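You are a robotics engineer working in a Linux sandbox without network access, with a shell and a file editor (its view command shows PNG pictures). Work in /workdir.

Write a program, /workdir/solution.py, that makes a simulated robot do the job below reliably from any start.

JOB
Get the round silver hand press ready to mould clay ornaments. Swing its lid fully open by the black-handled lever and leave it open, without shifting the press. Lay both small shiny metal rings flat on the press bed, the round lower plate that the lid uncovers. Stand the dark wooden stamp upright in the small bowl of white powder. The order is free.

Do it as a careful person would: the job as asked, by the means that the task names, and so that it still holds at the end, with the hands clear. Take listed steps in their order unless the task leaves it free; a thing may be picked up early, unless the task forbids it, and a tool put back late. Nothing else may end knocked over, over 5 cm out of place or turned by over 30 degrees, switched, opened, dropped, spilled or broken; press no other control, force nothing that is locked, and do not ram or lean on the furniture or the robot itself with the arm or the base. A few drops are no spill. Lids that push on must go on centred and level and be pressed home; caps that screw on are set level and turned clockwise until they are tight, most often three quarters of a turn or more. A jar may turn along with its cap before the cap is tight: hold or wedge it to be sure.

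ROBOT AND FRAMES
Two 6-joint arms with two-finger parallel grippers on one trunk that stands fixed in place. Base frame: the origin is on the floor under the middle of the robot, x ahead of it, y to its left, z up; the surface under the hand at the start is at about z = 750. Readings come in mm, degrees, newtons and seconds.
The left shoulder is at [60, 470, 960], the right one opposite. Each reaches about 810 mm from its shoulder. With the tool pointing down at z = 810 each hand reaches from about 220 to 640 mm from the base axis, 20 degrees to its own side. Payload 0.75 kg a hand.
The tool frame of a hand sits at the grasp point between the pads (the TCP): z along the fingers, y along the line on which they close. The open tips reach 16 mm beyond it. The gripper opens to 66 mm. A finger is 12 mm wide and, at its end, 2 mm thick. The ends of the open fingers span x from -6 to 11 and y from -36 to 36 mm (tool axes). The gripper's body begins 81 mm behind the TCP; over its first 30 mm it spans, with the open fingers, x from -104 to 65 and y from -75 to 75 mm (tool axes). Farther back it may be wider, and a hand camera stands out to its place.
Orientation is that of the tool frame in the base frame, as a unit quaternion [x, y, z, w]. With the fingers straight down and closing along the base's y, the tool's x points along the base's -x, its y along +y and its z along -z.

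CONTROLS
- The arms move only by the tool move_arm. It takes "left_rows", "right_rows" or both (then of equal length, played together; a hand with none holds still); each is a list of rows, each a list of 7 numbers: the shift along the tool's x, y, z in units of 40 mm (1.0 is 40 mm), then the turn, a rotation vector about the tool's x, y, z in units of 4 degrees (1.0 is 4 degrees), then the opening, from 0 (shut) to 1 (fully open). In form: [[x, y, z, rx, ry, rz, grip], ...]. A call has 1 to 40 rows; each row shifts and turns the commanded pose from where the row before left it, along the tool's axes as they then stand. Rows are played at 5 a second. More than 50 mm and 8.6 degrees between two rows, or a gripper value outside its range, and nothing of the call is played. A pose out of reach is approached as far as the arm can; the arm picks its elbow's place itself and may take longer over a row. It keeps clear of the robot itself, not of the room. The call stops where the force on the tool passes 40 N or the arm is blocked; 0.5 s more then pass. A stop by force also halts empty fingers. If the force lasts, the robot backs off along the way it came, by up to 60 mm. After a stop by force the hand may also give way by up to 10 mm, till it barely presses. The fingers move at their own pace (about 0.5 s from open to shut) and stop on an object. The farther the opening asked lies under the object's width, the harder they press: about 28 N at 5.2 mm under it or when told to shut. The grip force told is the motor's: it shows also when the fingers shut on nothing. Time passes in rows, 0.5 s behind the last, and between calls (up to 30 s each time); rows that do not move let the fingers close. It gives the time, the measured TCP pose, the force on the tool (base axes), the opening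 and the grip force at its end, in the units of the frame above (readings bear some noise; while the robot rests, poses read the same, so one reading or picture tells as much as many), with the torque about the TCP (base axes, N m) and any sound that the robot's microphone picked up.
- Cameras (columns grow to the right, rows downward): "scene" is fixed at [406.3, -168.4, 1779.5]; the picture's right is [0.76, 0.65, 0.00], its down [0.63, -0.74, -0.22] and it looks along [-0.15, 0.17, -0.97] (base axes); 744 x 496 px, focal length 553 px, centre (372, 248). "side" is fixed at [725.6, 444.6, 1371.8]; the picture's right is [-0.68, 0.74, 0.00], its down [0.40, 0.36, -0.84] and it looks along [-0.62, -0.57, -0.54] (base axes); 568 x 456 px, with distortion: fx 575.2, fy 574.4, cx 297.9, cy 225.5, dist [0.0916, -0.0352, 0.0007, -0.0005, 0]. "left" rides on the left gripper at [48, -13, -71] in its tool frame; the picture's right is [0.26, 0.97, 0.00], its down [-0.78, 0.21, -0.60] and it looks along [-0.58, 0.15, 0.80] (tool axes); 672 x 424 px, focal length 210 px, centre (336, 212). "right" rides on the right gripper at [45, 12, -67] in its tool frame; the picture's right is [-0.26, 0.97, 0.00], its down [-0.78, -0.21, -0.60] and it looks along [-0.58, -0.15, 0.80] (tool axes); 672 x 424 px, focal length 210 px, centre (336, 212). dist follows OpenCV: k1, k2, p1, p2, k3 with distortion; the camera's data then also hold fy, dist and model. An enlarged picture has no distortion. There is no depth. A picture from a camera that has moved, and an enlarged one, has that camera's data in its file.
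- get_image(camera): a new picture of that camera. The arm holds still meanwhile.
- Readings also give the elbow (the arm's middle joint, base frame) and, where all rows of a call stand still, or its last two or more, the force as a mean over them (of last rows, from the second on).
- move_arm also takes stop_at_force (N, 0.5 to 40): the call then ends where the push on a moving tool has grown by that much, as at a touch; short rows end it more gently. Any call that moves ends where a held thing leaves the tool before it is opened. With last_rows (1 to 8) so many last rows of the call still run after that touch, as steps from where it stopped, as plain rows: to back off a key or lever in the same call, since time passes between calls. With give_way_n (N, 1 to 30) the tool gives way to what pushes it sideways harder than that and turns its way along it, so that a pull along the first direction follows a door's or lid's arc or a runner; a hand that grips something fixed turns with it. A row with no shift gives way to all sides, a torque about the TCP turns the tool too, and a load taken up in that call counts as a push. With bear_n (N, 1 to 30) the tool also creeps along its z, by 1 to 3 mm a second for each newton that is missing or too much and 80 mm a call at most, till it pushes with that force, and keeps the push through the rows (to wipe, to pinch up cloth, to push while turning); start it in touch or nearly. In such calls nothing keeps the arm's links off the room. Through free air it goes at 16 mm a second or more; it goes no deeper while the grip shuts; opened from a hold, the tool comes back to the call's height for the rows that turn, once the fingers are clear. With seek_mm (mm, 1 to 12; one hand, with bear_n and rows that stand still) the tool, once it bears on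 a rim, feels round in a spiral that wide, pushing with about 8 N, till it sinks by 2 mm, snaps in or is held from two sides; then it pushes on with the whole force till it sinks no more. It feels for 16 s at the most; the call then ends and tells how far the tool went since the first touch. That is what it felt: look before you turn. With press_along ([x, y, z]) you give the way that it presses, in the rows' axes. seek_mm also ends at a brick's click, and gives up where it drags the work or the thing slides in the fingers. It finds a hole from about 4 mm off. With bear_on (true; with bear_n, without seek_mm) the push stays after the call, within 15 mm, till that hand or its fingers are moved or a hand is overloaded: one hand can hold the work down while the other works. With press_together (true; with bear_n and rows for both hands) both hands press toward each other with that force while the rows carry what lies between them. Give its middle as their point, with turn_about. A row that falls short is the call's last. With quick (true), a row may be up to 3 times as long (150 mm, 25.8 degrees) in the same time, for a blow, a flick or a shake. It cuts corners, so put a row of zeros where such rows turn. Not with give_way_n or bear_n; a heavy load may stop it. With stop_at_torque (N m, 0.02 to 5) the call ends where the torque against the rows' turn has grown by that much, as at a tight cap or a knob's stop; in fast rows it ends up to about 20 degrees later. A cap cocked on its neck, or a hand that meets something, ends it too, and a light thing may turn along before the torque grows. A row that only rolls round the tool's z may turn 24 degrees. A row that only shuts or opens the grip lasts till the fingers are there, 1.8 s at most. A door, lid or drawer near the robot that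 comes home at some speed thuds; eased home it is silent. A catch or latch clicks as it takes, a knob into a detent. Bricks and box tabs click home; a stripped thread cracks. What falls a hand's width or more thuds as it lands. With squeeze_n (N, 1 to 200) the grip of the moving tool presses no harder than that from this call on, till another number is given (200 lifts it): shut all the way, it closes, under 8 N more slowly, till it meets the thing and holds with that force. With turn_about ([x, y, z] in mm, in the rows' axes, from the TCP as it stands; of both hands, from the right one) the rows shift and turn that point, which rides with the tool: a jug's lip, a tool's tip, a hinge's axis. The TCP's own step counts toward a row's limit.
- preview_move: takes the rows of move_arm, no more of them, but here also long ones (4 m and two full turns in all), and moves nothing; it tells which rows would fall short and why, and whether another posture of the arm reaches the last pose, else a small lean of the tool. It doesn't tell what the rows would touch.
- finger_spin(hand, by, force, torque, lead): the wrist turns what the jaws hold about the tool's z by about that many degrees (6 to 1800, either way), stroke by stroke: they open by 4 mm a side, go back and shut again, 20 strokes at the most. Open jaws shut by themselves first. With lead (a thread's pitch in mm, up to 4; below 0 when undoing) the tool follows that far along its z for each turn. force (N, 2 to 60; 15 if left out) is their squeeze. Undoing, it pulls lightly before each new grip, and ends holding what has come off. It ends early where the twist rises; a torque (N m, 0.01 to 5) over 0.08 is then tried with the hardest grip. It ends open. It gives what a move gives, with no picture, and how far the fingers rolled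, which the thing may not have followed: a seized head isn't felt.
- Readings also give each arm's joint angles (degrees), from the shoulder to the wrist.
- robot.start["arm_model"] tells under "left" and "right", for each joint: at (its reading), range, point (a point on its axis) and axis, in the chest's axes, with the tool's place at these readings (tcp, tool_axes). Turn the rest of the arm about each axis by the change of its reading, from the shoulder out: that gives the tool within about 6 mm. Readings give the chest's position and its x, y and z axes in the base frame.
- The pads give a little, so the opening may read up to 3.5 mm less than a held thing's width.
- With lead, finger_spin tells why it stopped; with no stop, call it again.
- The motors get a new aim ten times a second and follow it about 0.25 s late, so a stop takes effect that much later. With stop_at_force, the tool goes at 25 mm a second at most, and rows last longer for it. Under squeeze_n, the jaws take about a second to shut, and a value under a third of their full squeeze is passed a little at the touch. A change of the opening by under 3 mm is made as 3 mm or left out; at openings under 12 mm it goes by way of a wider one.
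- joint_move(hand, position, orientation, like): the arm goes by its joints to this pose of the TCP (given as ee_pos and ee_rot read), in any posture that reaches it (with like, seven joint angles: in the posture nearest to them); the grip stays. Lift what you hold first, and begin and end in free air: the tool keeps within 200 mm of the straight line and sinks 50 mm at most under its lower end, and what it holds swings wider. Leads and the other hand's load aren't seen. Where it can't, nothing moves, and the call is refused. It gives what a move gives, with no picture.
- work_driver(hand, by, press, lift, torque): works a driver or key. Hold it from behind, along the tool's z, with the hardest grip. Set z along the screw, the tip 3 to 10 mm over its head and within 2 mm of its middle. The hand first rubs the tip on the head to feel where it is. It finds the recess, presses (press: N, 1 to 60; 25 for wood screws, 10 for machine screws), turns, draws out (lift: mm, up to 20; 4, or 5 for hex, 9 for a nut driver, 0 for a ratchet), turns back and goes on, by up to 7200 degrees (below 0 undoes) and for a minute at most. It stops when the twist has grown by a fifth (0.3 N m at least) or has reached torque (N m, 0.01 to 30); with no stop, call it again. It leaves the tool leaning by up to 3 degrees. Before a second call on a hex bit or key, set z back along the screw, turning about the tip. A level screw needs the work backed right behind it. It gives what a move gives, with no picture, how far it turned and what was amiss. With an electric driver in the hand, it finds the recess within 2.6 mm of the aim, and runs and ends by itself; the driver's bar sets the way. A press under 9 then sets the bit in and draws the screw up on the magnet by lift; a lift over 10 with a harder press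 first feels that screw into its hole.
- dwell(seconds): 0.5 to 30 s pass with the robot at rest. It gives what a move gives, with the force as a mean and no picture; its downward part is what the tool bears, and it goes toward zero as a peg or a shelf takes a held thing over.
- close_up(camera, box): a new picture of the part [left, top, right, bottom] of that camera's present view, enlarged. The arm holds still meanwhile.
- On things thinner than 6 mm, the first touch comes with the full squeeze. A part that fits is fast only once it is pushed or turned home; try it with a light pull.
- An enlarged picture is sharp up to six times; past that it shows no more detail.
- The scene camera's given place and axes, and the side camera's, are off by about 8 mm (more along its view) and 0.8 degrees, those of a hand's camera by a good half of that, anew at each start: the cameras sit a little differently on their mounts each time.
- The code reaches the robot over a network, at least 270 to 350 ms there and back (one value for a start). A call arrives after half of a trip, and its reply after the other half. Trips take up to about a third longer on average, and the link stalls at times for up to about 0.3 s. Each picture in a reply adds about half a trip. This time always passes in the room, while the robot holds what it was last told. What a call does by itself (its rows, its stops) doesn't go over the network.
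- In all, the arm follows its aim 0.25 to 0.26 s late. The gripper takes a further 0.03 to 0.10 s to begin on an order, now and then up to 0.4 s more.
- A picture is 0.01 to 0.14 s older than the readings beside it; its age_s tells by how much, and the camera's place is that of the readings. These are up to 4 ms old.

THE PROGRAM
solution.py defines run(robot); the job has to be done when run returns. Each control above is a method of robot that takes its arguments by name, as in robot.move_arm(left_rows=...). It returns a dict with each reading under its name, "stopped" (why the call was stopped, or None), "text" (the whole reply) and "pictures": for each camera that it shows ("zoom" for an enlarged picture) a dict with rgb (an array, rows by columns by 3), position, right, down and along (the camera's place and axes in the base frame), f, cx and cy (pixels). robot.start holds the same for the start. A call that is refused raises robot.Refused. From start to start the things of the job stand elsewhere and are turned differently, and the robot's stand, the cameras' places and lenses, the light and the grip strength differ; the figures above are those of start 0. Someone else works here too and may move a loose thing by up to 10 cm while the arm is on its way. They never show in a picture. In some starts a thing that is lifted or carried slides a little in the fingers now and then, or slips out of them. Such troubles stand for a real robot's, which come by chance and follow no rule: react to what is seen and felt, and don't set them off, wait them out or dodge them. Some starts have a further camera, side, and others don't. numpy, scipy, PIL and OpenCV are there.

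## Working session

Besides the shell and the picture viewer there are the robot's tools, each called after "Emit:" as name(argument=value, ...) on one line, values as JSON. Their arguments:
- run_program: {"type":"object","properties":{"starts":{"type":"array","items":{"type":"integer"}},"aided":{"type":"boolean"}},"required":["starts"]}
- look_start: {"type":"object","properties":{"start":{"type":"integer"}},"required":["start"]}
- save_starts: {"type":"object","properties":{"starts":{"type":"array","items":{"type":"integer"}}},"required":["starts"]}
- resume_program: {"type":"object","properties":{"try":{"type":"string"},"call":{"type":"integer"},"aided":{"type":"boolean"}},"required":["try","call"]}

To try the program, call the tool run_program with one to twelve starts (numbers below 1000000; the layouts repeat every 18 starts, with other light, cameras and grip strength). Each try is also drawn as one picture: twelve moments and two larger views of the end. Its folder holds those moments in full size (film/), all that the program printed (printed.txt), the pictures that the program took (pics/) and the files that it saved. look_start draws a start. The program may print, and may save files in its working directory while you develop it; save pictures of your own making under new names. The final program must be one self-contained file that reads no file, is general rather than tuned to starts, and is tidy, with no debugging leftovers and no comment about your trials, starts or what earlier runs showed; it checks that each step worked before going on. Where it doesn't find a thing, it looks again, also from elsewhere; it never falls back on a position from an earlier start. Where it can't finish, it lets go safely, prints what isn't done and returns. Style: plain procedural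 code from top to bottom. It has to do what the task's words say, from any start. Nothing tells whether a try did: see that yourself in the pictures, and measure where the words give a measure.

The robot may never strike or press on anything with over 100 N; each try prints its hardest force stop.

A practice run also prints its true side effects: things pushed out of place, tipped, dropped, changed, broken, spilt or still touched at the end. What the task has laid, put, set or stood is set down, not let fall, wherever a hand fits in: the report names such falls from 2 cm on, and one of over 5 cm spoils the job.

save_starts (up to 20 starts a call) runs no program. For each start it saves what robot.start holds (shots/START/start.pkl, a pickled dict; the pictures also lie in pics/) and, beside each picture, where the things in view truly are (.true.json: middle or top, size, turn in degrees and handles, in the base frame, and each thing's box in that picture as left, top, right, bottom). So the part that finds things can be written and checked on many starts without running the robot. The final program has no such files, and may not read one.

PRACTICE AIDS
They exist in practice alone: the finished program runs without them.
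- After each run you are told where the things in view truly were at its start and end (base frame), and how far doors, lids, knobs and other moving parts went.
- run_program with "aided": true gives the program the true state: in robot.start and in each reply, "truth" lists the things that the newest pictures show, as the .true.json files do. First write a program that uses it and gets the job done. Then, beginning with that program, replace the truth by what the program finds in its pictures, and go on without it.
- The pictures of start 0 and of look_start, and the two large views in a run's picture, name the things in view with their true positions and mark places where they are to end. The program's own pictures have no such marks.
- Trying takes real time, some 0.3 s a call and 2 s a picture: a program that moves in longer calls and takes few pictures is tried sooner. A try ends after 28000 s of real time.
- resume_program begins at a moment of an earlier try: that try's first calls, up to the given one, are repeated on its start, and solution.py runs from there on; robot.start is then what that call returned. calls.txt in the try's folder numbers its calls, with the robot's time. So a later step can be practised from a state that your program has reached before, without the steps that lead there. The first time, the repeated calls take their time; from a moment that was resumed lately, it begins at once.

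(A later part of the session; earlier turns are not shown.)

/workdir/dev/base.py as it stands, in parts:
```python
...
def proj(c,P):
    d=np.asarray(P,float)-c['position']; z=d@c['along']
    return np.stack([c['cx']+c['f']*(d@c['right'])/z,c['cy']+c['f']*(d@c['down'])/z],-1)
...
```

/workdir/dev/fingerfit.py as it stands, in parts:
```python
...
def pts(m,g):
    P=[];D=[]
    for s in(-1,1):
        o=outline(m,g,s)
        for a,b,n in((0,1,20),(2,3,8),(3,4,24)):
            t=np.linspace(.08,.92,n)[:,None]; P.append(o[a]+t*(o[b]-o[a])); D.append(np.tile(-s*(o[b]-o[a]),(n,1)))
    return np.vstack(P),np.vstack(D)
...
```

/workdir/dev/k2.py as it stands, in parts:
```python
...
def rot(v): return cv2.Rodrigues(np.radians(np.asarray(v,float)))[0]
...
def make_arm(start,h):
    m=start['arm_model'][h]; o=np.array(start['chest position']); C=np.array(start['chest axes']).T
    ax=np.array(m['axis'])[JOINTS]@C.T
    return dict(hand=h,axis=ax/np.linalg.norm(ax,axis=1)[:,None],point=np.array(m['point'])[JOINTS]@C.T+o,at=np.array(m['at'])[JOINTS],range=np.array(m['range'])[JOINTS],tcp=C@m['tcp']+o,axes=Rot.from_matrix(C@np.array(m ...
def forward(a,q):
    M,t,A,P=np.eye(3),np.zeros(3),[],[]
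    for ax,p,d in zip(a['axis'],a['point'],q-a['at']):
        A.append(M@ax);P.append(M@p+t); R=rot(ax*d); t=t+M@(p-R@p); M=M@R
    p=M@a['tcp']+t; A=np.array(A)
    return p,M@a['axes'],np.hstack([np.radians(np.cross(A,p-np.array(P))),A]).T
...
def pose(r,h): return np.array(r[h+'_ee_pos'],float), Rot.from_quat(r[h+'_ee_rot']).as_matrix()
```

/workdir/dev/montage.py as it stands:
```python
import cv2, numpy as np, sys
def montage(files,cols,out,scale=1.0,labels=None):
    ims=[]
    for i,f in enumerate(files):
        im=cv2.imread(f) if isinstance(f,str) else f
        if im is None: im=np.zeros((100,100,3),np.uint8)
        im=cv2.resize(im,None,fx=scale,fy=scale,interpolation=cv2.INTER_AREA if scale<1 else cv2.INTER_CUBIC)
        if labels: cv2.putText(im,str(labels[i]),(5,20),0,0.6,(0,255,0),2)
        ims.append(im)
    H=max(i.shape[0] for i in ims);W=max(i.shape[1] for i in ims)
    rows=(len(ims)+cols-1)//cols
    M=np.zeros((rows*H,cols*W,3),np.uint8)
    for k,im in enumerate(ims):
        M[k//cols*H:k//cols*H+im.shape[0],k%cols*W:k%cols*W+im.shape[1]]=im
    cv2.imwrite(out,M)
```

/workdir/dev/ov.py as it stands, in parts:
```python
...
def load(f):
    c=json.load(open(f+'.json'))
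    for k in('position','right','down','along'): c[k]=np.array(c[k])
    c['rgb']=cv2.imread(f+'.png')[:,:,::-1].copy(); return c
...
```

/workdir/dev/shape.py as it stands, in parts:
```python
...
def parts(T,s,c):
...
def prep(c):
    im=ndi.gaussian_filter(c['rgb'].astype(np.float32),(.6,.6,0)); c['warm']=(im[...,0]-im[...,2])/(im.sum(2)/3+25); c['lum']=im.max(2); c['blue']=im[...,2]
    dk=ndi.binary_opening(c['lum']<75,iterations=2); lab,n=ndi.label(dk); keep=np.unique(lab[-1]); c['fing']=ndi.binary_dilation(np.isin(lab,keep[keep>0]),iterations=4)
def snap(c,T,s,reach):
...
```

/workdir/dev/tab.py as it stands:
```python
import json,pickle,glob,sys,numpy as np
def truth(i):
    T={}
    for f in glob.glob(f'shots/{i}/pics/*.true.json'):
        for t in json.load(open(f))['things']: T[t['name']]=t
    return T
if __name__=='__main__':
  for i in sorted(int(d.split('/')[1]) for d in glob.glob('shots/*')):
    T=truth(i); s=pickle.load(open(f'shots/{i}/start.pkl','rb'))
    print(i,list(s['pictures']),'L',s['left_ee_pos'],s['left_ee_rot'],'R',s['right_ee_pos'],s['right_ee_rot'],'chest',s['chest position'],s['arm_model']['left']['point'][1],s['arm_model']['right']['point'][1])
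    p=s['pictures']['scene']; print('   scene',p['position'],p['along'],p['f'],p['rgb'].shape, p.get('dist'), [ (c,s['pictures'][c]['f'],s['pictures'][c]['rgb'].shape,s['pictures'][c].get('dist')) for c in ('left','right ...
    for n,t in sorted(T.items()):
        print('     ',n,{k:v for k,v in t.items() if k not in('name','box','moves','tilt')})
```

```bash
cd /workdir; cat > dev/cal.py <<'E'
import sys,time; sys.path.insert(0,'dev')
from k2 import *
from scipy import ndimage as ndi
from scipy.optimize import least_squares
from tab import truth
from montage import montage
TABLE=750.
def mount(a,start):
    p,R=pose(start,a['hand']); c=start['pictures'][a['hand']]
    a['lens']=R.T@(c['position']-p); a['look']=Rot.from_matrix(R.T@np.array([c['right'],c['down'],c['along']]).T).as_matrix(); a['fix']=np.zeros(12)
def camera(a,q,fix):
    p,R,_=forward(a,q+fix[:6]); return p+R@(a['lens']+fix[6:9]), R@rot(fix[9:12])@a['look']
def features(c):
    g=cv2.cvtColor(c['rgb'],cv2.COLOR_RGB2GRAY); dark=ndi.binary_opening(c['rgb'].max(2)<75,iterations=3)
    lab,n=ndi.label(dark); keep=np.unique(lab[-1]); m=~ndi.binary_dilation(np.isin(lab,keep[keep>0]),iterations=6)
    k,d=cv2.SIFT_create(2500,contrastThreshold=.01,enable_precise_upscale=True).detectAndCompute(g,m.astype(np.uint8))
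    u=(np.array([p.pt for p in k])+.5-[c['cx'],c['cy']])/c['f']; u=np.c_[u,np.ones(len(u))]
    return u/np.linalg.norm(u,axis=1)[:,None],np.sqrt(d/d.sum(1)[:,None])
def match(F,G):
    s=F[1]@G[1].T; j=s.argmax(1); top=np.partition(s,-2,axis=1)[:,-2:]
    ok=(s.argmax(0)[j]==np.arange(len(j)))&(1-top[:,1]<.7*(1-top[:,0]))
    return F[0][ok],G[0][j[ok]]
if __name__=='__main__':
  for st in(0,3,5,8,10,17):
    S=pickle.load(open(f'shots/{st}/start.pkl','rb')); log,fr=pickle.load(open(f'runs/006_start{st}/log.pkl','rb')); t0=time.time()
    A={h:make_arm(S,h) for h in('left','right')}
    for a in A.values(): mount(a,S)
    F=[features(c) for h,r,q,c in log]; I=[];J=[];U=[];V=[]; N=np.zeros((len(F),)*2,int)
    for i in range(len(F)):
        for j in range(i):
            u,v=match(F[i],F[j]); I+=[i]*len(u);J+=[j]*len(u);U.append(u);V.append(v)
    I=np.array(I);J=np.array(J);U=np.vstack(U);V=np.vstack(V)
    def geo(z):
        C=[camera(A[h],q,z[:12] if h=='left' else z[12:24]) for h,r,q,c in log]; P=np.array([c[0] for c in C]);R=np.array([c[1] for c in C])
        u=np.einsum('nij,nj->ni',R[I],U);v=np.einsum('nij,nj->ni',R[J],V); b=P[J]-P[I]; b/=np.linalg.norm(b,axis=1)[:,None]
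        e=(np.cross(u,v)*b).sum(1)/np.sqrt(2.0001-(u*b).sum(1)**2-(v*b).sum(1)**2)
        hu=(TABLE-P[I,2])/np.minimum(u[:,2],-.05);hv=(TABLE-P[J,2])/np.minimum(v[:,2],-.05)
        X=(P[I]+hu[:,None]*u)-(P[J]+hv[:,None]*v); w=X/np.hypot(hu,hv)[:,None]
        g=(w*(u+v)).sum(1)/2; w=w-g[:,None]*(u+v)/2
        return e*210,w*210,(u[:,2]<-.3)&(v[:,2]<-.3),P[I]+hu[:,None]*u
    sd=np.tile([1.2,1.2,1.2,4,4,4,5,5,5,.4,.4,.4],2); z=np.zeros(24)
    for sc in(12,5,2,1,.5):
        def res(z):
            e,w,ok,X=geo(z); e=e/sc; return np.r_[e/np.sqrt(1+e*e),z/sd*.5]
        z=least_squares(res,z,x_scale=sd,max_nfev=8).x
    e,w,ok,X=geo(z); good=abs(e)<1; np.add.at(N,(I[good],J[good]),1)
    print(st,[len(f[0]) for f in F],len(e),good.sum(),(good&ok&(np.linalg.norm(w,axis=1)<2)).sum(),round(time.time()-t0,1)); print(z.reshape(2,12)); print((N+N.T).sum(1))
    for sc in(2,1,.5):
        def res(z):
            e,w,ok,X=geo(z); e=e/sc; w=w[ok0]/sc; return np.r_[e/np.sqrt(1+e*e),(w/np.sqrt(1+(w*w).sum(1))[:,None]).ravel(),z/sd*.5]
        ok0=ok&good
        r=least_squares(res,z,x_scale=sd,max_nfev=8); z=r.x
    print(z.reshape(2,12),round(time.time()-t0,1)); print(np.sqrt(np.diag(np.linalg.inv(r.jac.T@r.jac))).reshape(2,12))
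    pickle.dump(z,open(f'dev/z{st}.pkl','wb'))
E
python3 dev/cal.py
```

```text
0 [465, 1017, 1017, 909, 1410, 1645, 1298, 903, 745, 674, 428, 625, 638, 309, 482, 512] 4575 1363 890 4.6
[[ -0.5  -0.9   1.1   2.2  -2.1  -3.7  -3.    3.1   3.2   0.1   0.    0. ]
 [ -0.4  -0.3   0.1   3.5  -1.9   3.9  11.5   2.3 -13.9   0.3  -0.    0. ]]
[ 98 311 234 186 104 340 267 416 161  97  62  56 134  19 156  85]
[[ -0.6  -0.9   1.    2.2  -2.2  -3.7  -1.8   3.3   7.7   0.1  -0.1   0. ]
 [ -0.4  -0.1   0.1   3.5  -2.    3.9  11.5   2.5 -13.2   0.3  -0.1   0. ]] 6.5
[[0.1 0.1 0.1 0.  0.1 0.8 0.4 0.8 0.7 0.  0.  0.8]
 [0.1 0.1 0.1 0.  0.  0.8 0.3 0.8 0.5 0.  0.  0.8]]
3 [343, 553, 580, 399, 616, 639, 501, 474, 381, 385, 304, 614, 607, 318, 394, 533] 3159 790 353 3.9
[[ 1.   0.9 -0.5 -2.4 -0.2 -0.7  5.5  3.8 -7.4 -0.5 -0.3 -0. ]
 [ 1.   0.1 -0.4 -2.3  0.5 -2.3 -0.6  0.7  8.7 -0.2  0.8 -0. ]]
[ 63  85 145  96  23 115 110 161 157  74  66  38 143  34 176  94]
[[ 1.   0.8 -0.5 -2.4 -0.  -0.7  5.4  3.9 -9.3 -0.4 -0.3 -0. ]
 [ 1.1  0.  -0.4 -2.4  0.5 -2.2 -1.8  0.6  7.2 -0.2  0.8 -0. ]] 5.5
[[0.1 0.1 0.1 0.  0.1 0.8 0.5 0.8 0.7 0.  0.1 0.8]
 [0.1 0.1 0.1 0.  0.1 0.8 0.4 0.7 0.6 0.  0.  0.8]]
5 [796, 1337, 1100, 943, 1496, 1739, 1315, 891, 786, 846, 595, 867, 1098, 578, 719, 657] 5442 1467 929 5.4
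[[-0.8  0.5 -0.5  1.4  0.2 -1.6  3.7 -3.4 -7.9  0.1  0.2  0. ]
 [ 1.7  0.5 -0.5 -4.6 -1.5  3.   5.3 -4.2 -0.   0.   0.   0.1]]
[ 41 292 288 226 130 339 319 321 181 170  58  69 211  40 141 108]
[[-0.7  0.3 -0.5  1.3  0.4 -1.5  5.8 -2.9 -8.9  0.1  0.1  0. ]
 [ 1.9  0.4 -0.5 -4.6 -1.4  3.   6.  -4.7 -1.8  0.  -0.   0.1]] 7.3
[[0.  0.1 0.1 0.  0.1 0.8 0.4 0.8 0.6 0.  0.1 0.8]
 [0.1 0.1 0.1 0.  0.  0.8 0.2 0.8 0.4 0.  0.  0.8]]
8 [504, 491, 441, 391, 552, 674, 634, 439, 352, 437, 453, 680, 837, 477, 549, 504] 3463 865 470 4.0
[[-1.2  0.1 -0.3  2.8 -0.6  1.1 -0.7 -0.2 -1.9  0.1 -0.2 -0. ]
 [ 0.1  0.2 -0.4 -0.7 -0.9  1.2  6.5 -4.3 -6.8  0.   0.2  0. ]]
[ 63 161 105  73  35 196 158 224 126  92  58  43 117  39 162  78]
[[-1.3  0.3 -0.1  2.9 -0.9  1.  -0.8 -0.2 -1.1  0.1 -0.2 -0. ]
 [ 0.1  0.4 -0.5 -0.8 -1.   1.3  6.1 -3.6 -5.2  0.1  0.2  0. ]] 5.8
[[0.1 0.1 0.1 0.  0.1 0.8 0.3 0.7 0.7 0.  0.  0.8]
 [0.1 0.1 0.1 0.  0.  0.8 0.3 0.8 0.5 0.  0.  0.8]]
10 [440, 1196, 1102, 831, 1029, 1521, 1352, 1054, 897, 889, 399, 655, 774, 374, 552, 447] 4685 1317 678 4.6
[[ 0.6  0.4  0.2 -2.4  0.7  1.1 -2.6 -1.6  1.2 -0.3  0.4  0. ]
 [ 0.5  0.1 -0.  -1.9  0.9 -0.9 -0.  -2.4  3.6 -0.4 -0.5  0. ]]
[ 72 284 241 189  45 262 218 384 205 129  94  31 144  58 185  93]
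[[ 0.7  0.4 -0.1 -2.5  0.9  1.2 -3.  -1.4 -0.6 -0.3  0.4 -0. ]
 [ 0.5  0.  -0.1 -1.9  1.  -0.9 -0.1 -3.1  1.8 -0.5 -0.5  0. ]] 6.5
[[0.  0.1 0.1 0.  0.1 0.8 0.4 0.7 0.6 0.  0.  0.8]
 [0.1 0.1 0.1 0.  0.  0.8 0.3 0.7 0.5 0.  0.  0.8]]
17 [938, 915, 1002, 993, 1115, 1351, 948, 892, 797, 923, 790, 896, 1137, 592, 960, 679] 5109 1210 593 5.8
[[-0.4  0.3 -0.4  0.5 -1.7 -2.2 -4.2 -0.6 10.2 -0.1 -0.4  0. ]
 [ 1.6 -0.  -0.3 -4.2 -1.8  4.9  0.  -7.1 -0.3 -0.1  0.1  0.1]]
[ 99 162 185 145  72 230 192 248 113  80 121  78 261  82 240 112]
[[-0.4  0.5 -0.5  0.5 -1.8 -2.1 -5.7 -0.7  5.3 -0.2 -0.2  0. ]
 [ 1.6  0.2 -0.5 -4.3 -1.9  5.  -1.3 -5.9  0.2 -0.1  0.2  0.1]] 7.7
[[0.  0.1 0.1 0.  0.1 0.8 0.3 0.6 0.6 0.  0.  0.8]
 [0.  0.1 0.1 0.  0.  0.8 0.2 0.7 0.4 0.  0.  0.8]]
```

```bash
cd /workdir; cat > dev/cal2.py <<'E'
import sys,time; sys.path.insert(0,'dev')
from cal import *
import shape, fingerfit as FF
from base import proj
def outline(m,g,s):
    return np.array([[13,s*(g+14.4),-13],[6.8,s*(g+1.6),17],[6.8,s*(g+.85),17],[-3.15,s*(g+.5),16.3],[-19.4,s*(g+5),-29]])
FF.outline=outline
s=np.array([19.7,27,25.5,81.4,34.9,-108,60,-179.6,64,10.])
DD=[]
for st in(0,3,5,8,10,17):
    S=pickle.load(open(f'shots/{st}/start.pkl','rb')); log,fr=pickle.load(open(f'runs/006_start{st}/log.pkl','rb')); z=pickle.load(open(f'dev/z{st}.pkl','rb')); T=truth(st)
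    A={h:make_arm(S,h) for h in('left','right')}
    for a in A.values(): mount(a,S)
    def cam(h,q,c,z):
        p,R=camera(A[h],q,z); d=dict(c); d['position']=p; d['right'],d['down'],d['along']=R.T; return d
    for h,r,q,c in log: shape.prep(c)
    for h,zz in(('left',z[:12]),('right',z[12:])):
        L=[l for l in log if l[0]==h][1:]; out=[]
        for name in('small ring form','middle ring form','press bed'):
            sel=slice(0,30) if name[0]=='s' else slice(30,60) if name[0]=='m' else slice(60,120); d=np.zeros(3)
            for reach in(5,3,2):
                def sh(c,d): c=dict(c); c['position']=c['position']-d; return c
                C=[cam(h,q,c,zz) for _,r,q,c in L]; Sn=[shape.snap(sh(c,d),T,s,reach) for c in C]
                f=lambda d:np.concatenate([np.nan_to_num(((proj(sh(c,d),shape.parts(T,s,c)[0])-q)*n).sum(1)*ok)[sel] for c,(q,n,ok) in zip(C,Sn)])
                d=least_squares(f,d,loss='cauchy',f_scale=.5).x
            out.append(d)
        # fingers
        x=zz[6:9].copy()
        def tc(c,x):
            d=dict(c); d['position']=A[h]['lens']+x; d['right'],d['down'],d['along']=(rot(zz[9:12])@A[h]['look']).T; return d
        P,D=FF.pts(None,33)
        for reach in(10,5,2):
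            Sn=[FF.snap(tc(c,x),P,D,reach) for _,r,q,c in L]
            x=least_squares(lambda x:np.concatenate([((proj(tc(c,x),P)-q)*n).sum(1)*ok for (_,_,_,c),(q,n,ok) in zip(L,Sn)]),x,loss='cauchy',f_scale=.5).x
        print(st,h,'obj err',*out,'finger-BA',x-zz[6:9]); DD.append(x-zz[6:9])
print(np.mean(DD[0::2],0),np.mean(DD[1::2],0),np.std(DD,0))
E
python3 dev/cal2.py 2>&1 | grep -v Warn
```

```text
0 left obj err [ 0.2  4.1 -0.1] [ 2.5  2.9 -1.9] [ 1.4  5.4 -2.1] finger-BA [-5.1 -0.  -1.9]
0 right obj err [ 0.7  6.  -0.9] [ 2.   6.  -1.1] [ 0.7  6.2 -0.5] finger-BA [-1.  -0.3  0.8]
3 left obj err [-0.   0.8 -0.3] [-0.7  0.2 -1. ] [ 0.3  0.4 -1.8] finger-BA [-0.8 -2.1  2. ]
3 right obj err [-1.2 -0.3 -2.1] [-0.7  0.  -2.1] [-1.8  0.4 -1.6] finger-BA [-0.6  0.9 -4.5]
5 left obj err [3.  0.9 0.8] [ 3.6  1.  -0.6] [ 3.3  2.5 -0.4] finger-BA [-1.  -0.3  1. ]
5 right obj err [ 0.7 -0.1  1.8] [ 3.7  1.5 -1.1] [1.9 1.8 0.6] finger-BA [-1.2  0.7 -2.3]
8 left obj err [ 6.4  1.  -2.2] [ 8.2 -1.4 -3.6] [ 7.9 -1.2 -1.5] finger-BA [ 1.5 -4.9 -1.7]
8 right obj err [ 7.9 -0.4 -3.5] [ 7.1 -0.1 -1.6] [ 7.5 -1.5 -2.3] finger-BA [-0.2 -0.8 -1.6]
10 left obj err [-1.6 -0.6 -0. ] [-2.6 -1.4 -1.3] [-2.7  0.2 -0.2] finger-BA [2.  0.1 1.6]
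10 right obj err [-2.7 -1.9 -0.5] [-1.7 -1.5 -2. ] [-3.7 -2.4  0.1] finger-BA [-0.6  0.1 -3.5]
17 left obj err [ 9.3 -2.5 -2.7] [10.5 -8.1 -2.2] [ 8.8 -2.4 -2. ] finger-BA [-0.7 -0.2 -1.1]
17 right obj err [ 8.  -3.6 -2.4] [ 8.7 -3.2 -0.8] [ 7.7 -3.1 -1.6] finger-BA [-0.3  0.6 -2.4]
[-0.7 -1.2 -0. ] [-0.7  0.2 -2.2] [1.6 1.5 2. ]
```

```bash
cd /workdir; cat > dev/lib1.py <<'E'
import cv2
import numpy as np
from scipy import ndimage as ndi
from scipy.optimize import least_squares
from scipy.spatial.transform import Rotation as Rot

TABLE = 750.0
JOINTS = [0, 1, 3, 4, 5, 6]
X, Y, Z = np.eye(3)


def rot(v):
    return cv2.Rodrigues(np.radians(np.asarray(v, float)))[0]


def turn_of(R):
    return Rot.from_matrix(R).as_rotvec(degrees=True)


def unit(v):
    return v / np.maximum(np.linalg.norm(v, axis=-1, keepdims=True), 1e-9)


def frame(heading, tilt):
    return rot(heading * Z) @ rot(-tilt * Y) @ np.diag([-1.0, 1.0, -1.0])


def forward(arm, q):
    M, t, axes, points = np.eye(3), np.zeros(3), [], []
    for axis, point, angle in zip(arm["axis"], arm["point"], q - arm["at"]):
        axes.append(M @ axis)
        points.append(M @ point + t)
        R = rot(axis * angle)
        M, t = M @ R, t + M @ (point - R @ point)
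    p = M @ arm["tcp"] + t
    return p, M @ arm["axes"], np.hstack([np.radians(np.cross(axes, p - np.array(points))), axes]).T


def inverse(arm, p, R, q):
    q = np.array(q, float)
    for _ in range(60):
        p0, R0, J = forward(arm, q)
        e = np.r_[p - p0, turn_of(R @ R0.T)]
        if abs(e).max() < 0.01:
            return q
        d = np.linalg.solve(J.T @ J + 1e-4 * np.eye(6), J.T @ e)
        q += d / max(1, abs(d).max() / 15)
    return None


def read_pose(reply, hand):
    return np.array(reply[hand + "_ee_pos"], float), Rot.from_quat(reply[hand + "_ee_rot"]).as_matrix()


def make_arm(start, hand):
    model, picture = start["arm_model"][hand], start["pictures"][hand]
    origin, C = np.array(start["chest position"]), np.array(start["chest axes"]).T
    p, R = read_pose(start, hand)
    look = R.T @ np.array([picture["right"], picture["down"], picture["along"]]).T
    arm = {"hand": hand, "axis": unit(np.array(model["axis"])[JOINTS] @ C.T),
           "point": np.array(model["point"])[JOINTS] @ C.T + origin, "at": np.array(model["at"])[JOINTS],
           "range": np.array(model["range"])[JOINTS], "tcp": C @ model["tcp"] + origin,
           "axes": Rot.from_matrix(C @ np.array(model["tool_axes"]).T).as_matrix(),
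           "lens": R.T @ (picture["position"] - p), "look": Rot.from_matrix(look).as_matrix(), "fix": np.zeros(12)}
    return arm


def camera_pose(arm, q, fix):
    p, R, _ = forward(arm, q + fix[:6])
    return p + R @ (arm["lens"] + fix[6:9]), R @ rot(fix[9:]) @ arm["look"]


def project(view, points):
    d = (points - view["p"]) @ view["R"]
    return view["c"] + view["f"] * d[..., :2] / np.maximum(d[..., 2:], 1.0)


def sample(image, uv, outside=0.0):
    return ndi.map_coordinates(image, [uv[..., 1], uv[..., 0]], order=1, cval=outside)


def make_view(arm, q, picture):
    p, R = camera_pose(arm, q, arm["fix"])
    return {"arm": arm, "q": q, "p": p, "R": R, "f": picture["f"], "c": np.array([picture["cx"], picture["cy"]]) - 0.5,
            "rgb": picture["rgb"]}


def search(score, mean, spread, first=3000, rounds=9):
    rng, cov = np.random.default_rng(0), np.diag(np.square(spread)).astype(float)
    for k in range(rounds):
        tries = rng.multivariate_normal(mean, cov, 400 if k else first)
        values = score(tries)
        best = tries[np.argsort(-values)[:25]]
        mean, cov = best.mean(0), np.cov(best.T) * 1.6
    return best[0], values.max()


def fit_lens(arm, views):
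    bright = np.mean([np.minimum(v["rgb"].max(2), 130) for v in views], 0)
    view = dict(views[0], p=arm["lens"], R=arm["look"])
    points, normals = [], []
    for s in (-1, 1):
        corners = np.array([[13, 47.4, -13], [6.8, 34.6, 17], [6.8, 33.85, 17], [-3.15, 33.5, 16.3], [-19.4, 38, -29]]) * [1, s, 1]
        for k, n in ((0, 20), (2, 14), (3, 24)):
            points.append(np.linspace(corners[k], corners[k + 1], n + 4)[2:-2])
            t = -s * unit(project(view, corners[k + 1]) - project(view, corners[k]))
            normals.append(np.tile([t[1], -t[0]], (n, 1)))
    points, normals, shift = np.vstack(points), np.vstack(normals), np.zeros(3)
    for blur, spread in ((2.0, [7, 6, 9]), (0.7, [1, 1, 1.5])):
        image = ndi.gaussian_filter(bright, blur)

        def score(shifts):
            uv = project(view, points - shifts[:, None])
            return (sample(image, uv + 1.3 * blur * normals) - sample(image, uv - 1.3 * blur * normals)).mean(1)
        shift, _ = search(score, shift, spread)
    return shift


def features(view):
    labels, _ = ndi.label(ndi.binary_opening(view["rgb"].max(2) < 75, iterations=3))
    free = ~ndi.binary_dilation((labels > 0) & np.isin(labels, labels[-1]), iterations=6)
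    sift = cv2.SIFT_create(2500, contrastThreshold=0.01, enable_precise_upscale=True)
    spots, codes = sift.detectAndCompute(cv2.cvtColor(view["rgb"], cv2.COLOR_RGB2GRAY), free.astype(np.uint8))
    rays = (np.array([s.pt for s in spots]) - view["c"]) / view["f"]
    return unit(np.c_[rays, np.ones(len(rays))]), np.sqrt(codes / codes.sum(1, keepdims=True))


def calibrate(arms, views):
    found, pairs, rays = [features(v) for v in views], [], []
    for i, (ray_i, code_i) in enumerate(found):
        for j, (ray_j, code_j) in enumerate(found[:i]):
            gap = 1 - code_i @ code_j.T
            k, two = gap.argmin(1), np.partition(gap, 1, axis=1)[:, :2]
            sure = (gap.argmin(0)[k] == np.arange(len(k))) & (two[:, 0] < 0.7 * two[:, 1])
            pairs += [(i, j)] * sure.sum()
            rays.append(np.stack([ray_i[sure], ray_j[k[sure]]], 1))
    pairs, rays = np.array(pairs), np.vstack(rays)
    prior = np.zeros((2, 12))
    for k, arm in enumerate(arms):
        prior[k, 6:9] = fit_lens(arm, [v for v in views if v["arm"] is arm])
    spread = np.array([1, 1, 1, 4, 4, 4, 0.25, 0.25, 0.25, 0.4, 0.4, 0.4])

    def misses(fix):
        poses = [camera_pose(v["arm"], v["q"], fix[int(v["arm"] is arms[1])]) for v in views]
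        p = np.array([c[0] for c in poses])[pairs]
        d = np.einsum("nkij,nkj->nki", np.array([c[1] for c in poses])[pairs], rays)
        base = unit(p[:, 1] - p[:, 0])
        skew = (np.cross(d[:, 0], d[:, 1]) * base).sum(1) / np.sqrt(2.0001 - np.square(d @ base[..., None]).sum((1, 2)))
        depth = (TABLE - p[..., 2]) / np.minimum(d[..., 2], -0.05)
        hits = p + depth[..., None] * d
        apart = (hits[:, 0] - hits[:, 1]) / np.linalg.norm(depth, axis=1, keepdims=True)
        mid = d.mean(1)
        apart = apart - mid * (apart * mid).sum(1, keepdims=True)
        return 210 * np.c_[skew, apart * (d[..., 2] < -0.3).all(1)[:, None]]

    fix = prior.copy()
    for scale in np.r_[np.geomspace(15, 0.7, 14), [0.7] * 6]:
        e = misses(fix)
        J = np.stack([(misses(fix + 0.01 * step.reshape(2, 12)) - e).ravel() / 0.01 for step in np.eye(24)], 1)
        size = np.c_[e[:, 0] ** 2, np.repeat(np.square(e[:, 1:]).sum(1, keepdims=True), 3, 1)]
        w = (1 / (scale * (1 + size / scale ** 2)) ** 2 * [1, *[scale < 3] * 3]).ravel()
        H = J.T @ (J * w[:, None]) + np.diag(np.tile(spread, 2) ** -2.0)
        fix -= np.linalg.solve(H, J.T @ (w * e.ravel()) + ((fix - prior) / spread ** 2).ravel()).reshape(2, 12)
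    for arm, row in zip(arms, fix):
        arm["fix"] = row
    for view in views:
        view["p"], view["R"] = camera_pose(view["arm"], view["q"], view["arm"]["fix"])
    return (abs(e[:, 0]) < 1).sum(), prior[:, 6:9]
E
cat > dev/cal3.py <<'E'
import sys,time,pickle; sys.path.insert(0,'dev')
from lib1 import *
import shape; from tab import truth; from base import proj; from montage import montage
np.set_printoptions(precision=1,suppress=True,linewidth=220)
s=np.array([19.7,27,25.5,81.4,34.9,-108,60,-179.6,64,10.]); ALL={}
for st in(0,3,5,8,10,17):
    S=pickle.load(open(f'shots/{st}/start.pkl','rb')); log,fr=pickle.load(open(f'runs/006_start{st}/log.pkl','rb')); T=truth(st); t0=time.time()
    A={h:make_arm(S,h) for h in('left','right')}; V=[make_view(A[h],q,c) for h,r,q,c in log]
    print(st,calibrate([A['left'],A['right']],V)[0],round(time.time()-t0,1)); ALL[st]=V
    for h in A:
        C=[dict(position=v['p'],right=v['R'][:,0],down=v['R'][:,1],along=v['R'][:,2],f=v['f'],cx=v['c'][0]+.5,cy=v['c'][1]+.5,rgb=v['rgb']) for v in V[2:] if v['arm'] is A[h]]; out=[]
        for c in C: shape.prep(c)
        for name in('small ring form','middle ring form','press bed'):
            sel=slice(0,30) if name[0]=='s' else slice(30,60) if name[0]=='m' else slice(60,120); d=np.zeros(3)
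            for reach in(7,3,2):
                def sh(c,d): c=dict(c); c['position']=c['position']-d; return c
                Sn=[shape.snap(sh(c,d),T,s,reach) for c in C]
                f=lambda d:np.concatenate([np.nan_to_num(((proj(sh(c,d),shape.parts(T,s,c)[0])-q)*n).sum(1)*ok)[sel] for c,(q,n,ok) in zip(C,Sn)])
                d=least_squares(f,d,loss='cauchy',f_scale=.5).x
            out.append(d)
        print('  ',h,A[h]['fix'],'obj err',*out)
pickle.dump(ALL,open('dev/ALL.pkl','wb'))
E
python3 dev/cal3.py 2>&1 | grep -v Warn
```

```text
0 1370 3.7
   left [-0.8 -0.3  0.6  2.2 -2.4 -4.7 -7.   3.2  6.   0.1  0.  -0.2] obj err [ 8.   1.3 -1.1] [ 8.4  0.7 -1.4] [ 7.2  1.3 -1.1]
   right [ -1.1  -0.2   0.1   3.4  -2.    4.   11.3   1.9 -11.6   0.3   0.   -0.1] obj err [ 7.8  4.  -1.4] [ 7.6  4.2 -2.6] [ 7.2  2.7 -1. ]
3 789 3.1
   left [ 0.9  0.4 -0.3 -2.3 -0.1 -0.9  4.3  2.6 -7.1 -0.4 -0.2 -0.1] obj err [-0.2 -0.6 -0.6] [-0.4 -1.  -0.8] [-0.  -1.  -1.5]
   right [ 0.9  0.3 -0.4 -2.3  0.4 -2.7 -1.9  1.5  4.5 -0.2  0.8  0.3] obj err [-1.2 -1.5 -1.3] [-1.  -0.7 -1.1] [-1.9 -0.6 -1.9]
5 1457 4.4
   left [-0.8  0.1 -0.4  1.4  0.3 -1.8  4.8 -3.4 -6.7  0.2  0.2 -0.1] obj err [ 4.   0.3 -0.6] [ 4.7  0.7 -0.5] [ 4.   2.  -0.9]
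   right [ 1.8  0.6 -0.6 -4.6 -1.4  2.8  4.9 -4.2 -3.3  0.   0.1  0.3] obj err [ 2.1 -0.4  1.8] [ 4.9  1.5 -1.4] [2.8 1.2 0.7]
8 877 3.4
   left [-1.4 -0.2  0.4  2.9 -0.9  1.3  0.3 -5.1 -1.8 -0.  -0.   0. ] obj err [ 4.5 -1.3 -1.9] [ 5.9 -3.3 -2.8] [ 4.8 -0.7 -1.8]
   right [ 0.3  0.4 -0.4 -0.8 -0.9  1.6  6.2 -4.5 -6.   0.1  0.2 -0.3] obj err [ 5.3 -0.7 -3. ] [ 5.1 -0.1 -0.7] [ 5.1 -0.9 -2.1]
10 1311 4.1
   left [ 0.6  0.3 -0.1 -2.5  1.1  1.4 -0.8 -0.9  1.9 -0.3  0.3  0.2] obj err [-2.8  0.4 -1.9] [-1.7 -0.8 -2.8] [-2.9  1.5 -1.7]
   right [ 0.6  0.3 -0.2 -1.9  1.  -1.  -1.3 -2.4 -0.6 -0.4 -0.4  0.2] obj err [-3.2 -0.6 -0.4] [-1.9 -0.3 -1.2] [-4.8 -0.8  0. ]
17 1218 4.4
   left [-0.3  0.3 -0.3  0.5 -1.9 -2.2 -6.6 -0.7  4.9 -0.2 -0.1 -0. ] obj err [ 9.3 -2.6 -2.1] [ 9.5 -8.1 -0.9] [ 8.8 -2.8 -1.6]
   right [ 1.5  0.3 -0.5 -4.3 -2.   4.8 -1.9 -5.4 -1.8 -0.1  0.3  0.3] obj err [ 8.1 -4.1 -1.5] [ 8.2 -3.4  0.4] [ 7.6 -3.5 -1. ]
```

```bash
cd /workdir; cat > dev/ortho.py <<'E'
import sys,time,pickle; sys.path.insert(0,'dev')
from lib1 import *
from montage import montage
ALL=pickle.load(open('dev/ALL.pkl','rb')); ims=[]
gx,gy=np.meshgrid(np.arange(560,150,-1.),np.arange(260,-480,-1.),indexing='ij'); G=np.stack([gx,gy,0*gx+775],-1)
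for st,V in ALL.items():
    stack=[]
    for v in V[2:]:
        if v['arm']['hand']!='right': continue
        lab,_=ndi.label(ndi.binary_opening(v['rgb'].max(2)<75,iterations=3)); free=~ndi.binary_dilation((lab>0)&np.isin(lab,lab[-1]),iterations=3)
        uv=project(v,G).astype(np.float32); im=cv2.remap(v['rgb'],uv[...,0],uv[...,1],cv2.INTER_CUBIC).astype(float)
        ok=sample(free*1.,uv)*(unit(v['p']-G)[...,2]>.6); stack.append((im,ok))
    w=sum(o for i,o in stack); m=sum(i*o[...,None] for i,o in stack)/(w[...,None]+1e-6)
    ims.append(m.astype(np.uint8)[...,::-1].copy())
montage(ims,2,'dev/m1.png',1.2)
E
python3 dev/ortho.py
```

```text
(no output)
```

View /workdir/dev/m1.png

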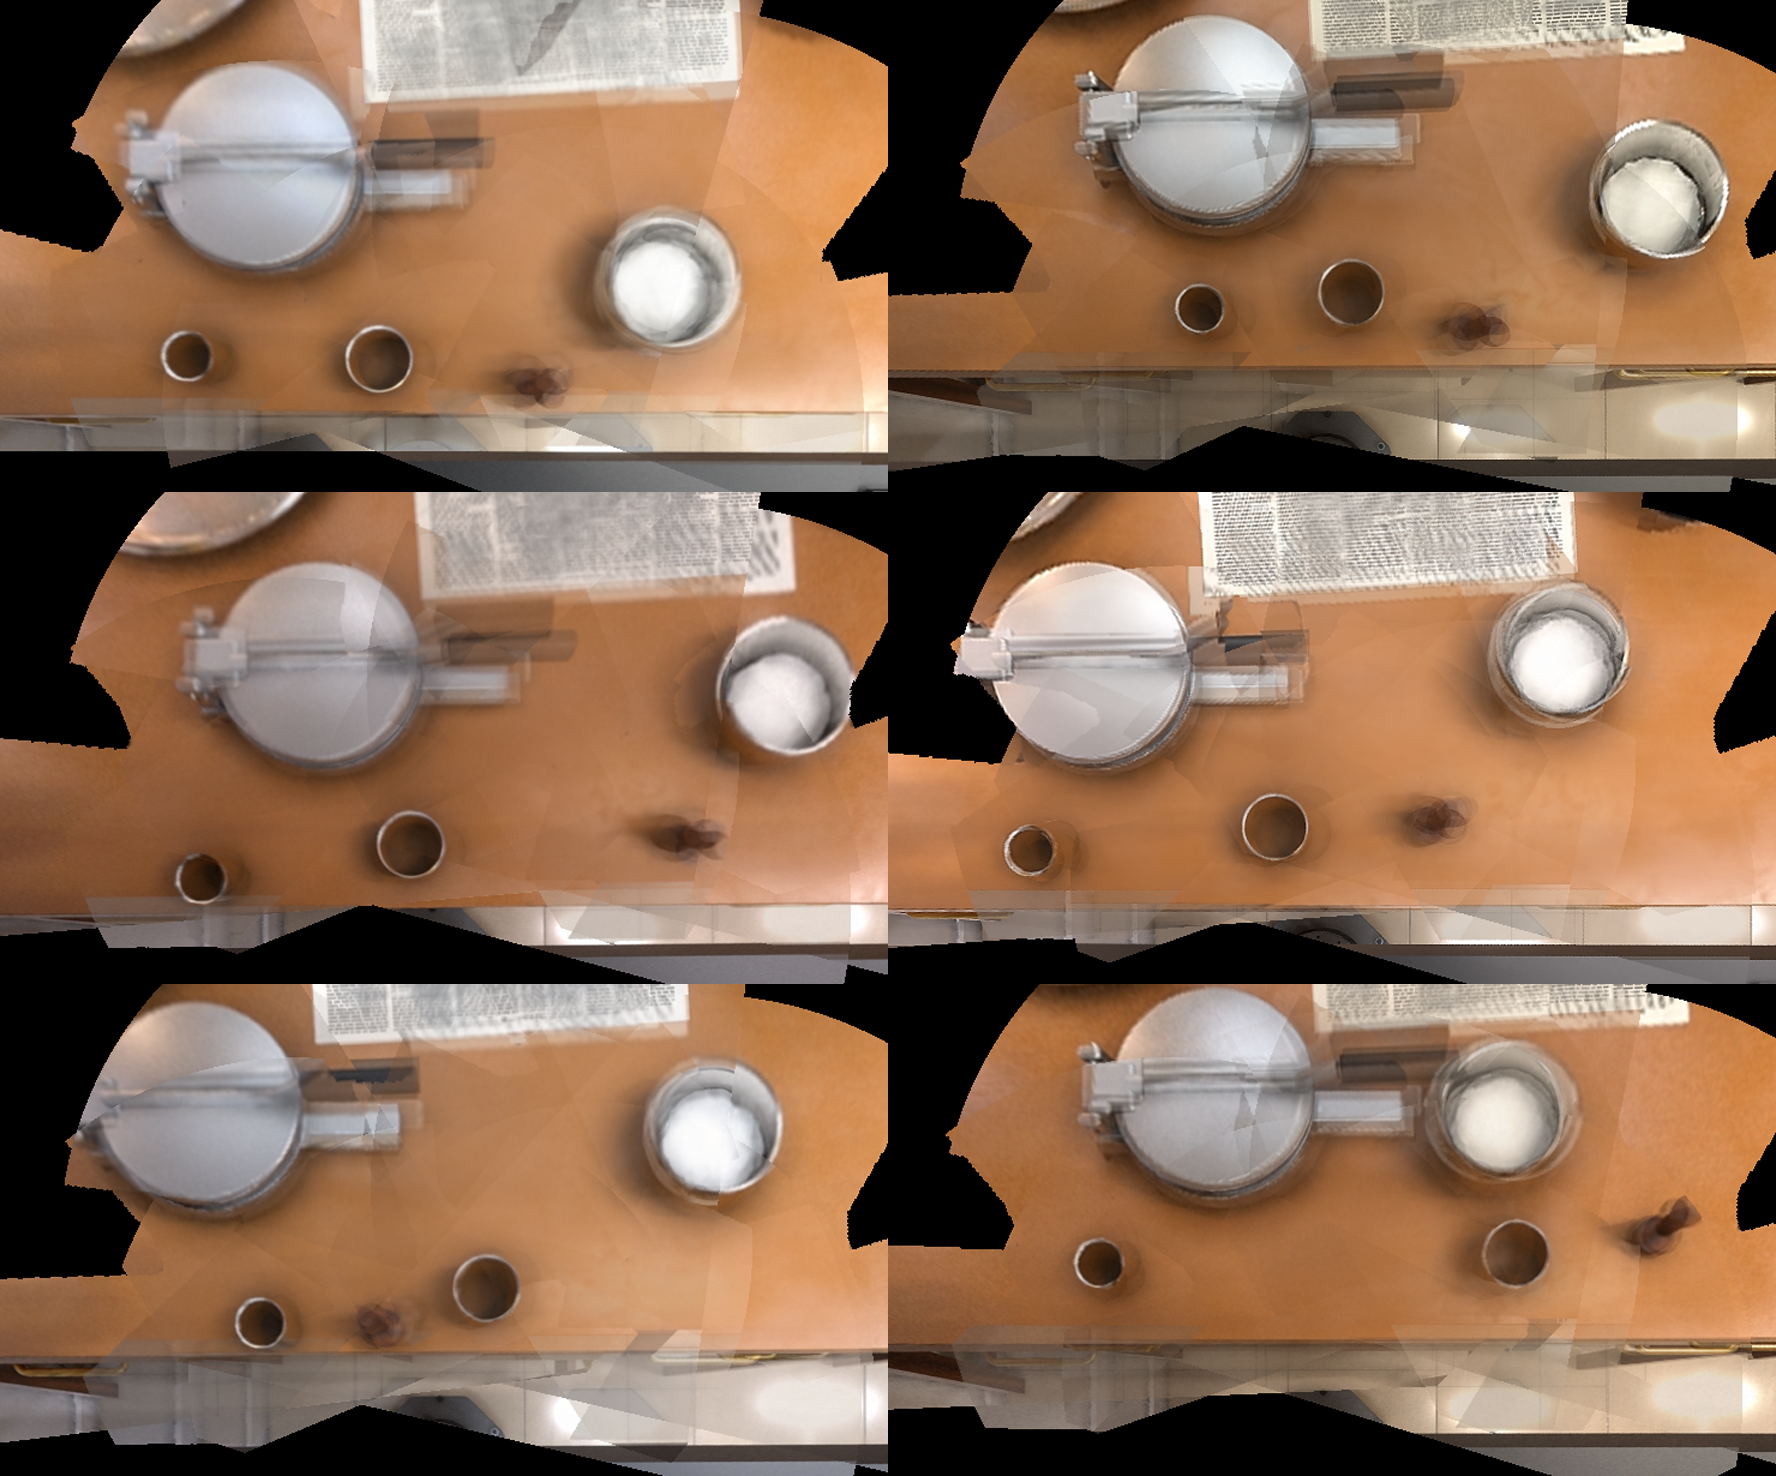

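```bash
cd /workdir; cat > dev/crops.py <<'E'
import sys,time,pickle; sys.path.insert(0,'dev')
from lib1 import *
from montage import montage; from tab import truth
ALL=pickle.load(open('dev/ALL.pkl','rb')); ims=[]
for st,V in ALL.items():
    T=truth(st)
    for n in('flower clay stamp','small ring form','middle ring form'):
        c=np.array(T[n]['centre']); L=[]
        for v in V[2:]:
            u=project(v,c); d=np.linalg.norm(v['p']-c)
            if 30<u[0]<640 and 20<u[1]<200: L.append((d,u,v))
        L.sort(key=lambda l:l[0])
        for d,u,v in (L+L+L)[:3]:
            w=int(210*55/((c-v['p'])@v['R'][:,2])); im=cv2.getRectSubPix(v['rgb'],(2*w,2*w),(float(u[0]),float(u[1])))
            ims.append(cv2.resize(im[...,::-1],(200,200),interpolation=cv2.INTER_CUBIC))
montage(ims,9,'dev/m1.png',1)
E
python3 dev/crops.py
```

```text
(no output)
```

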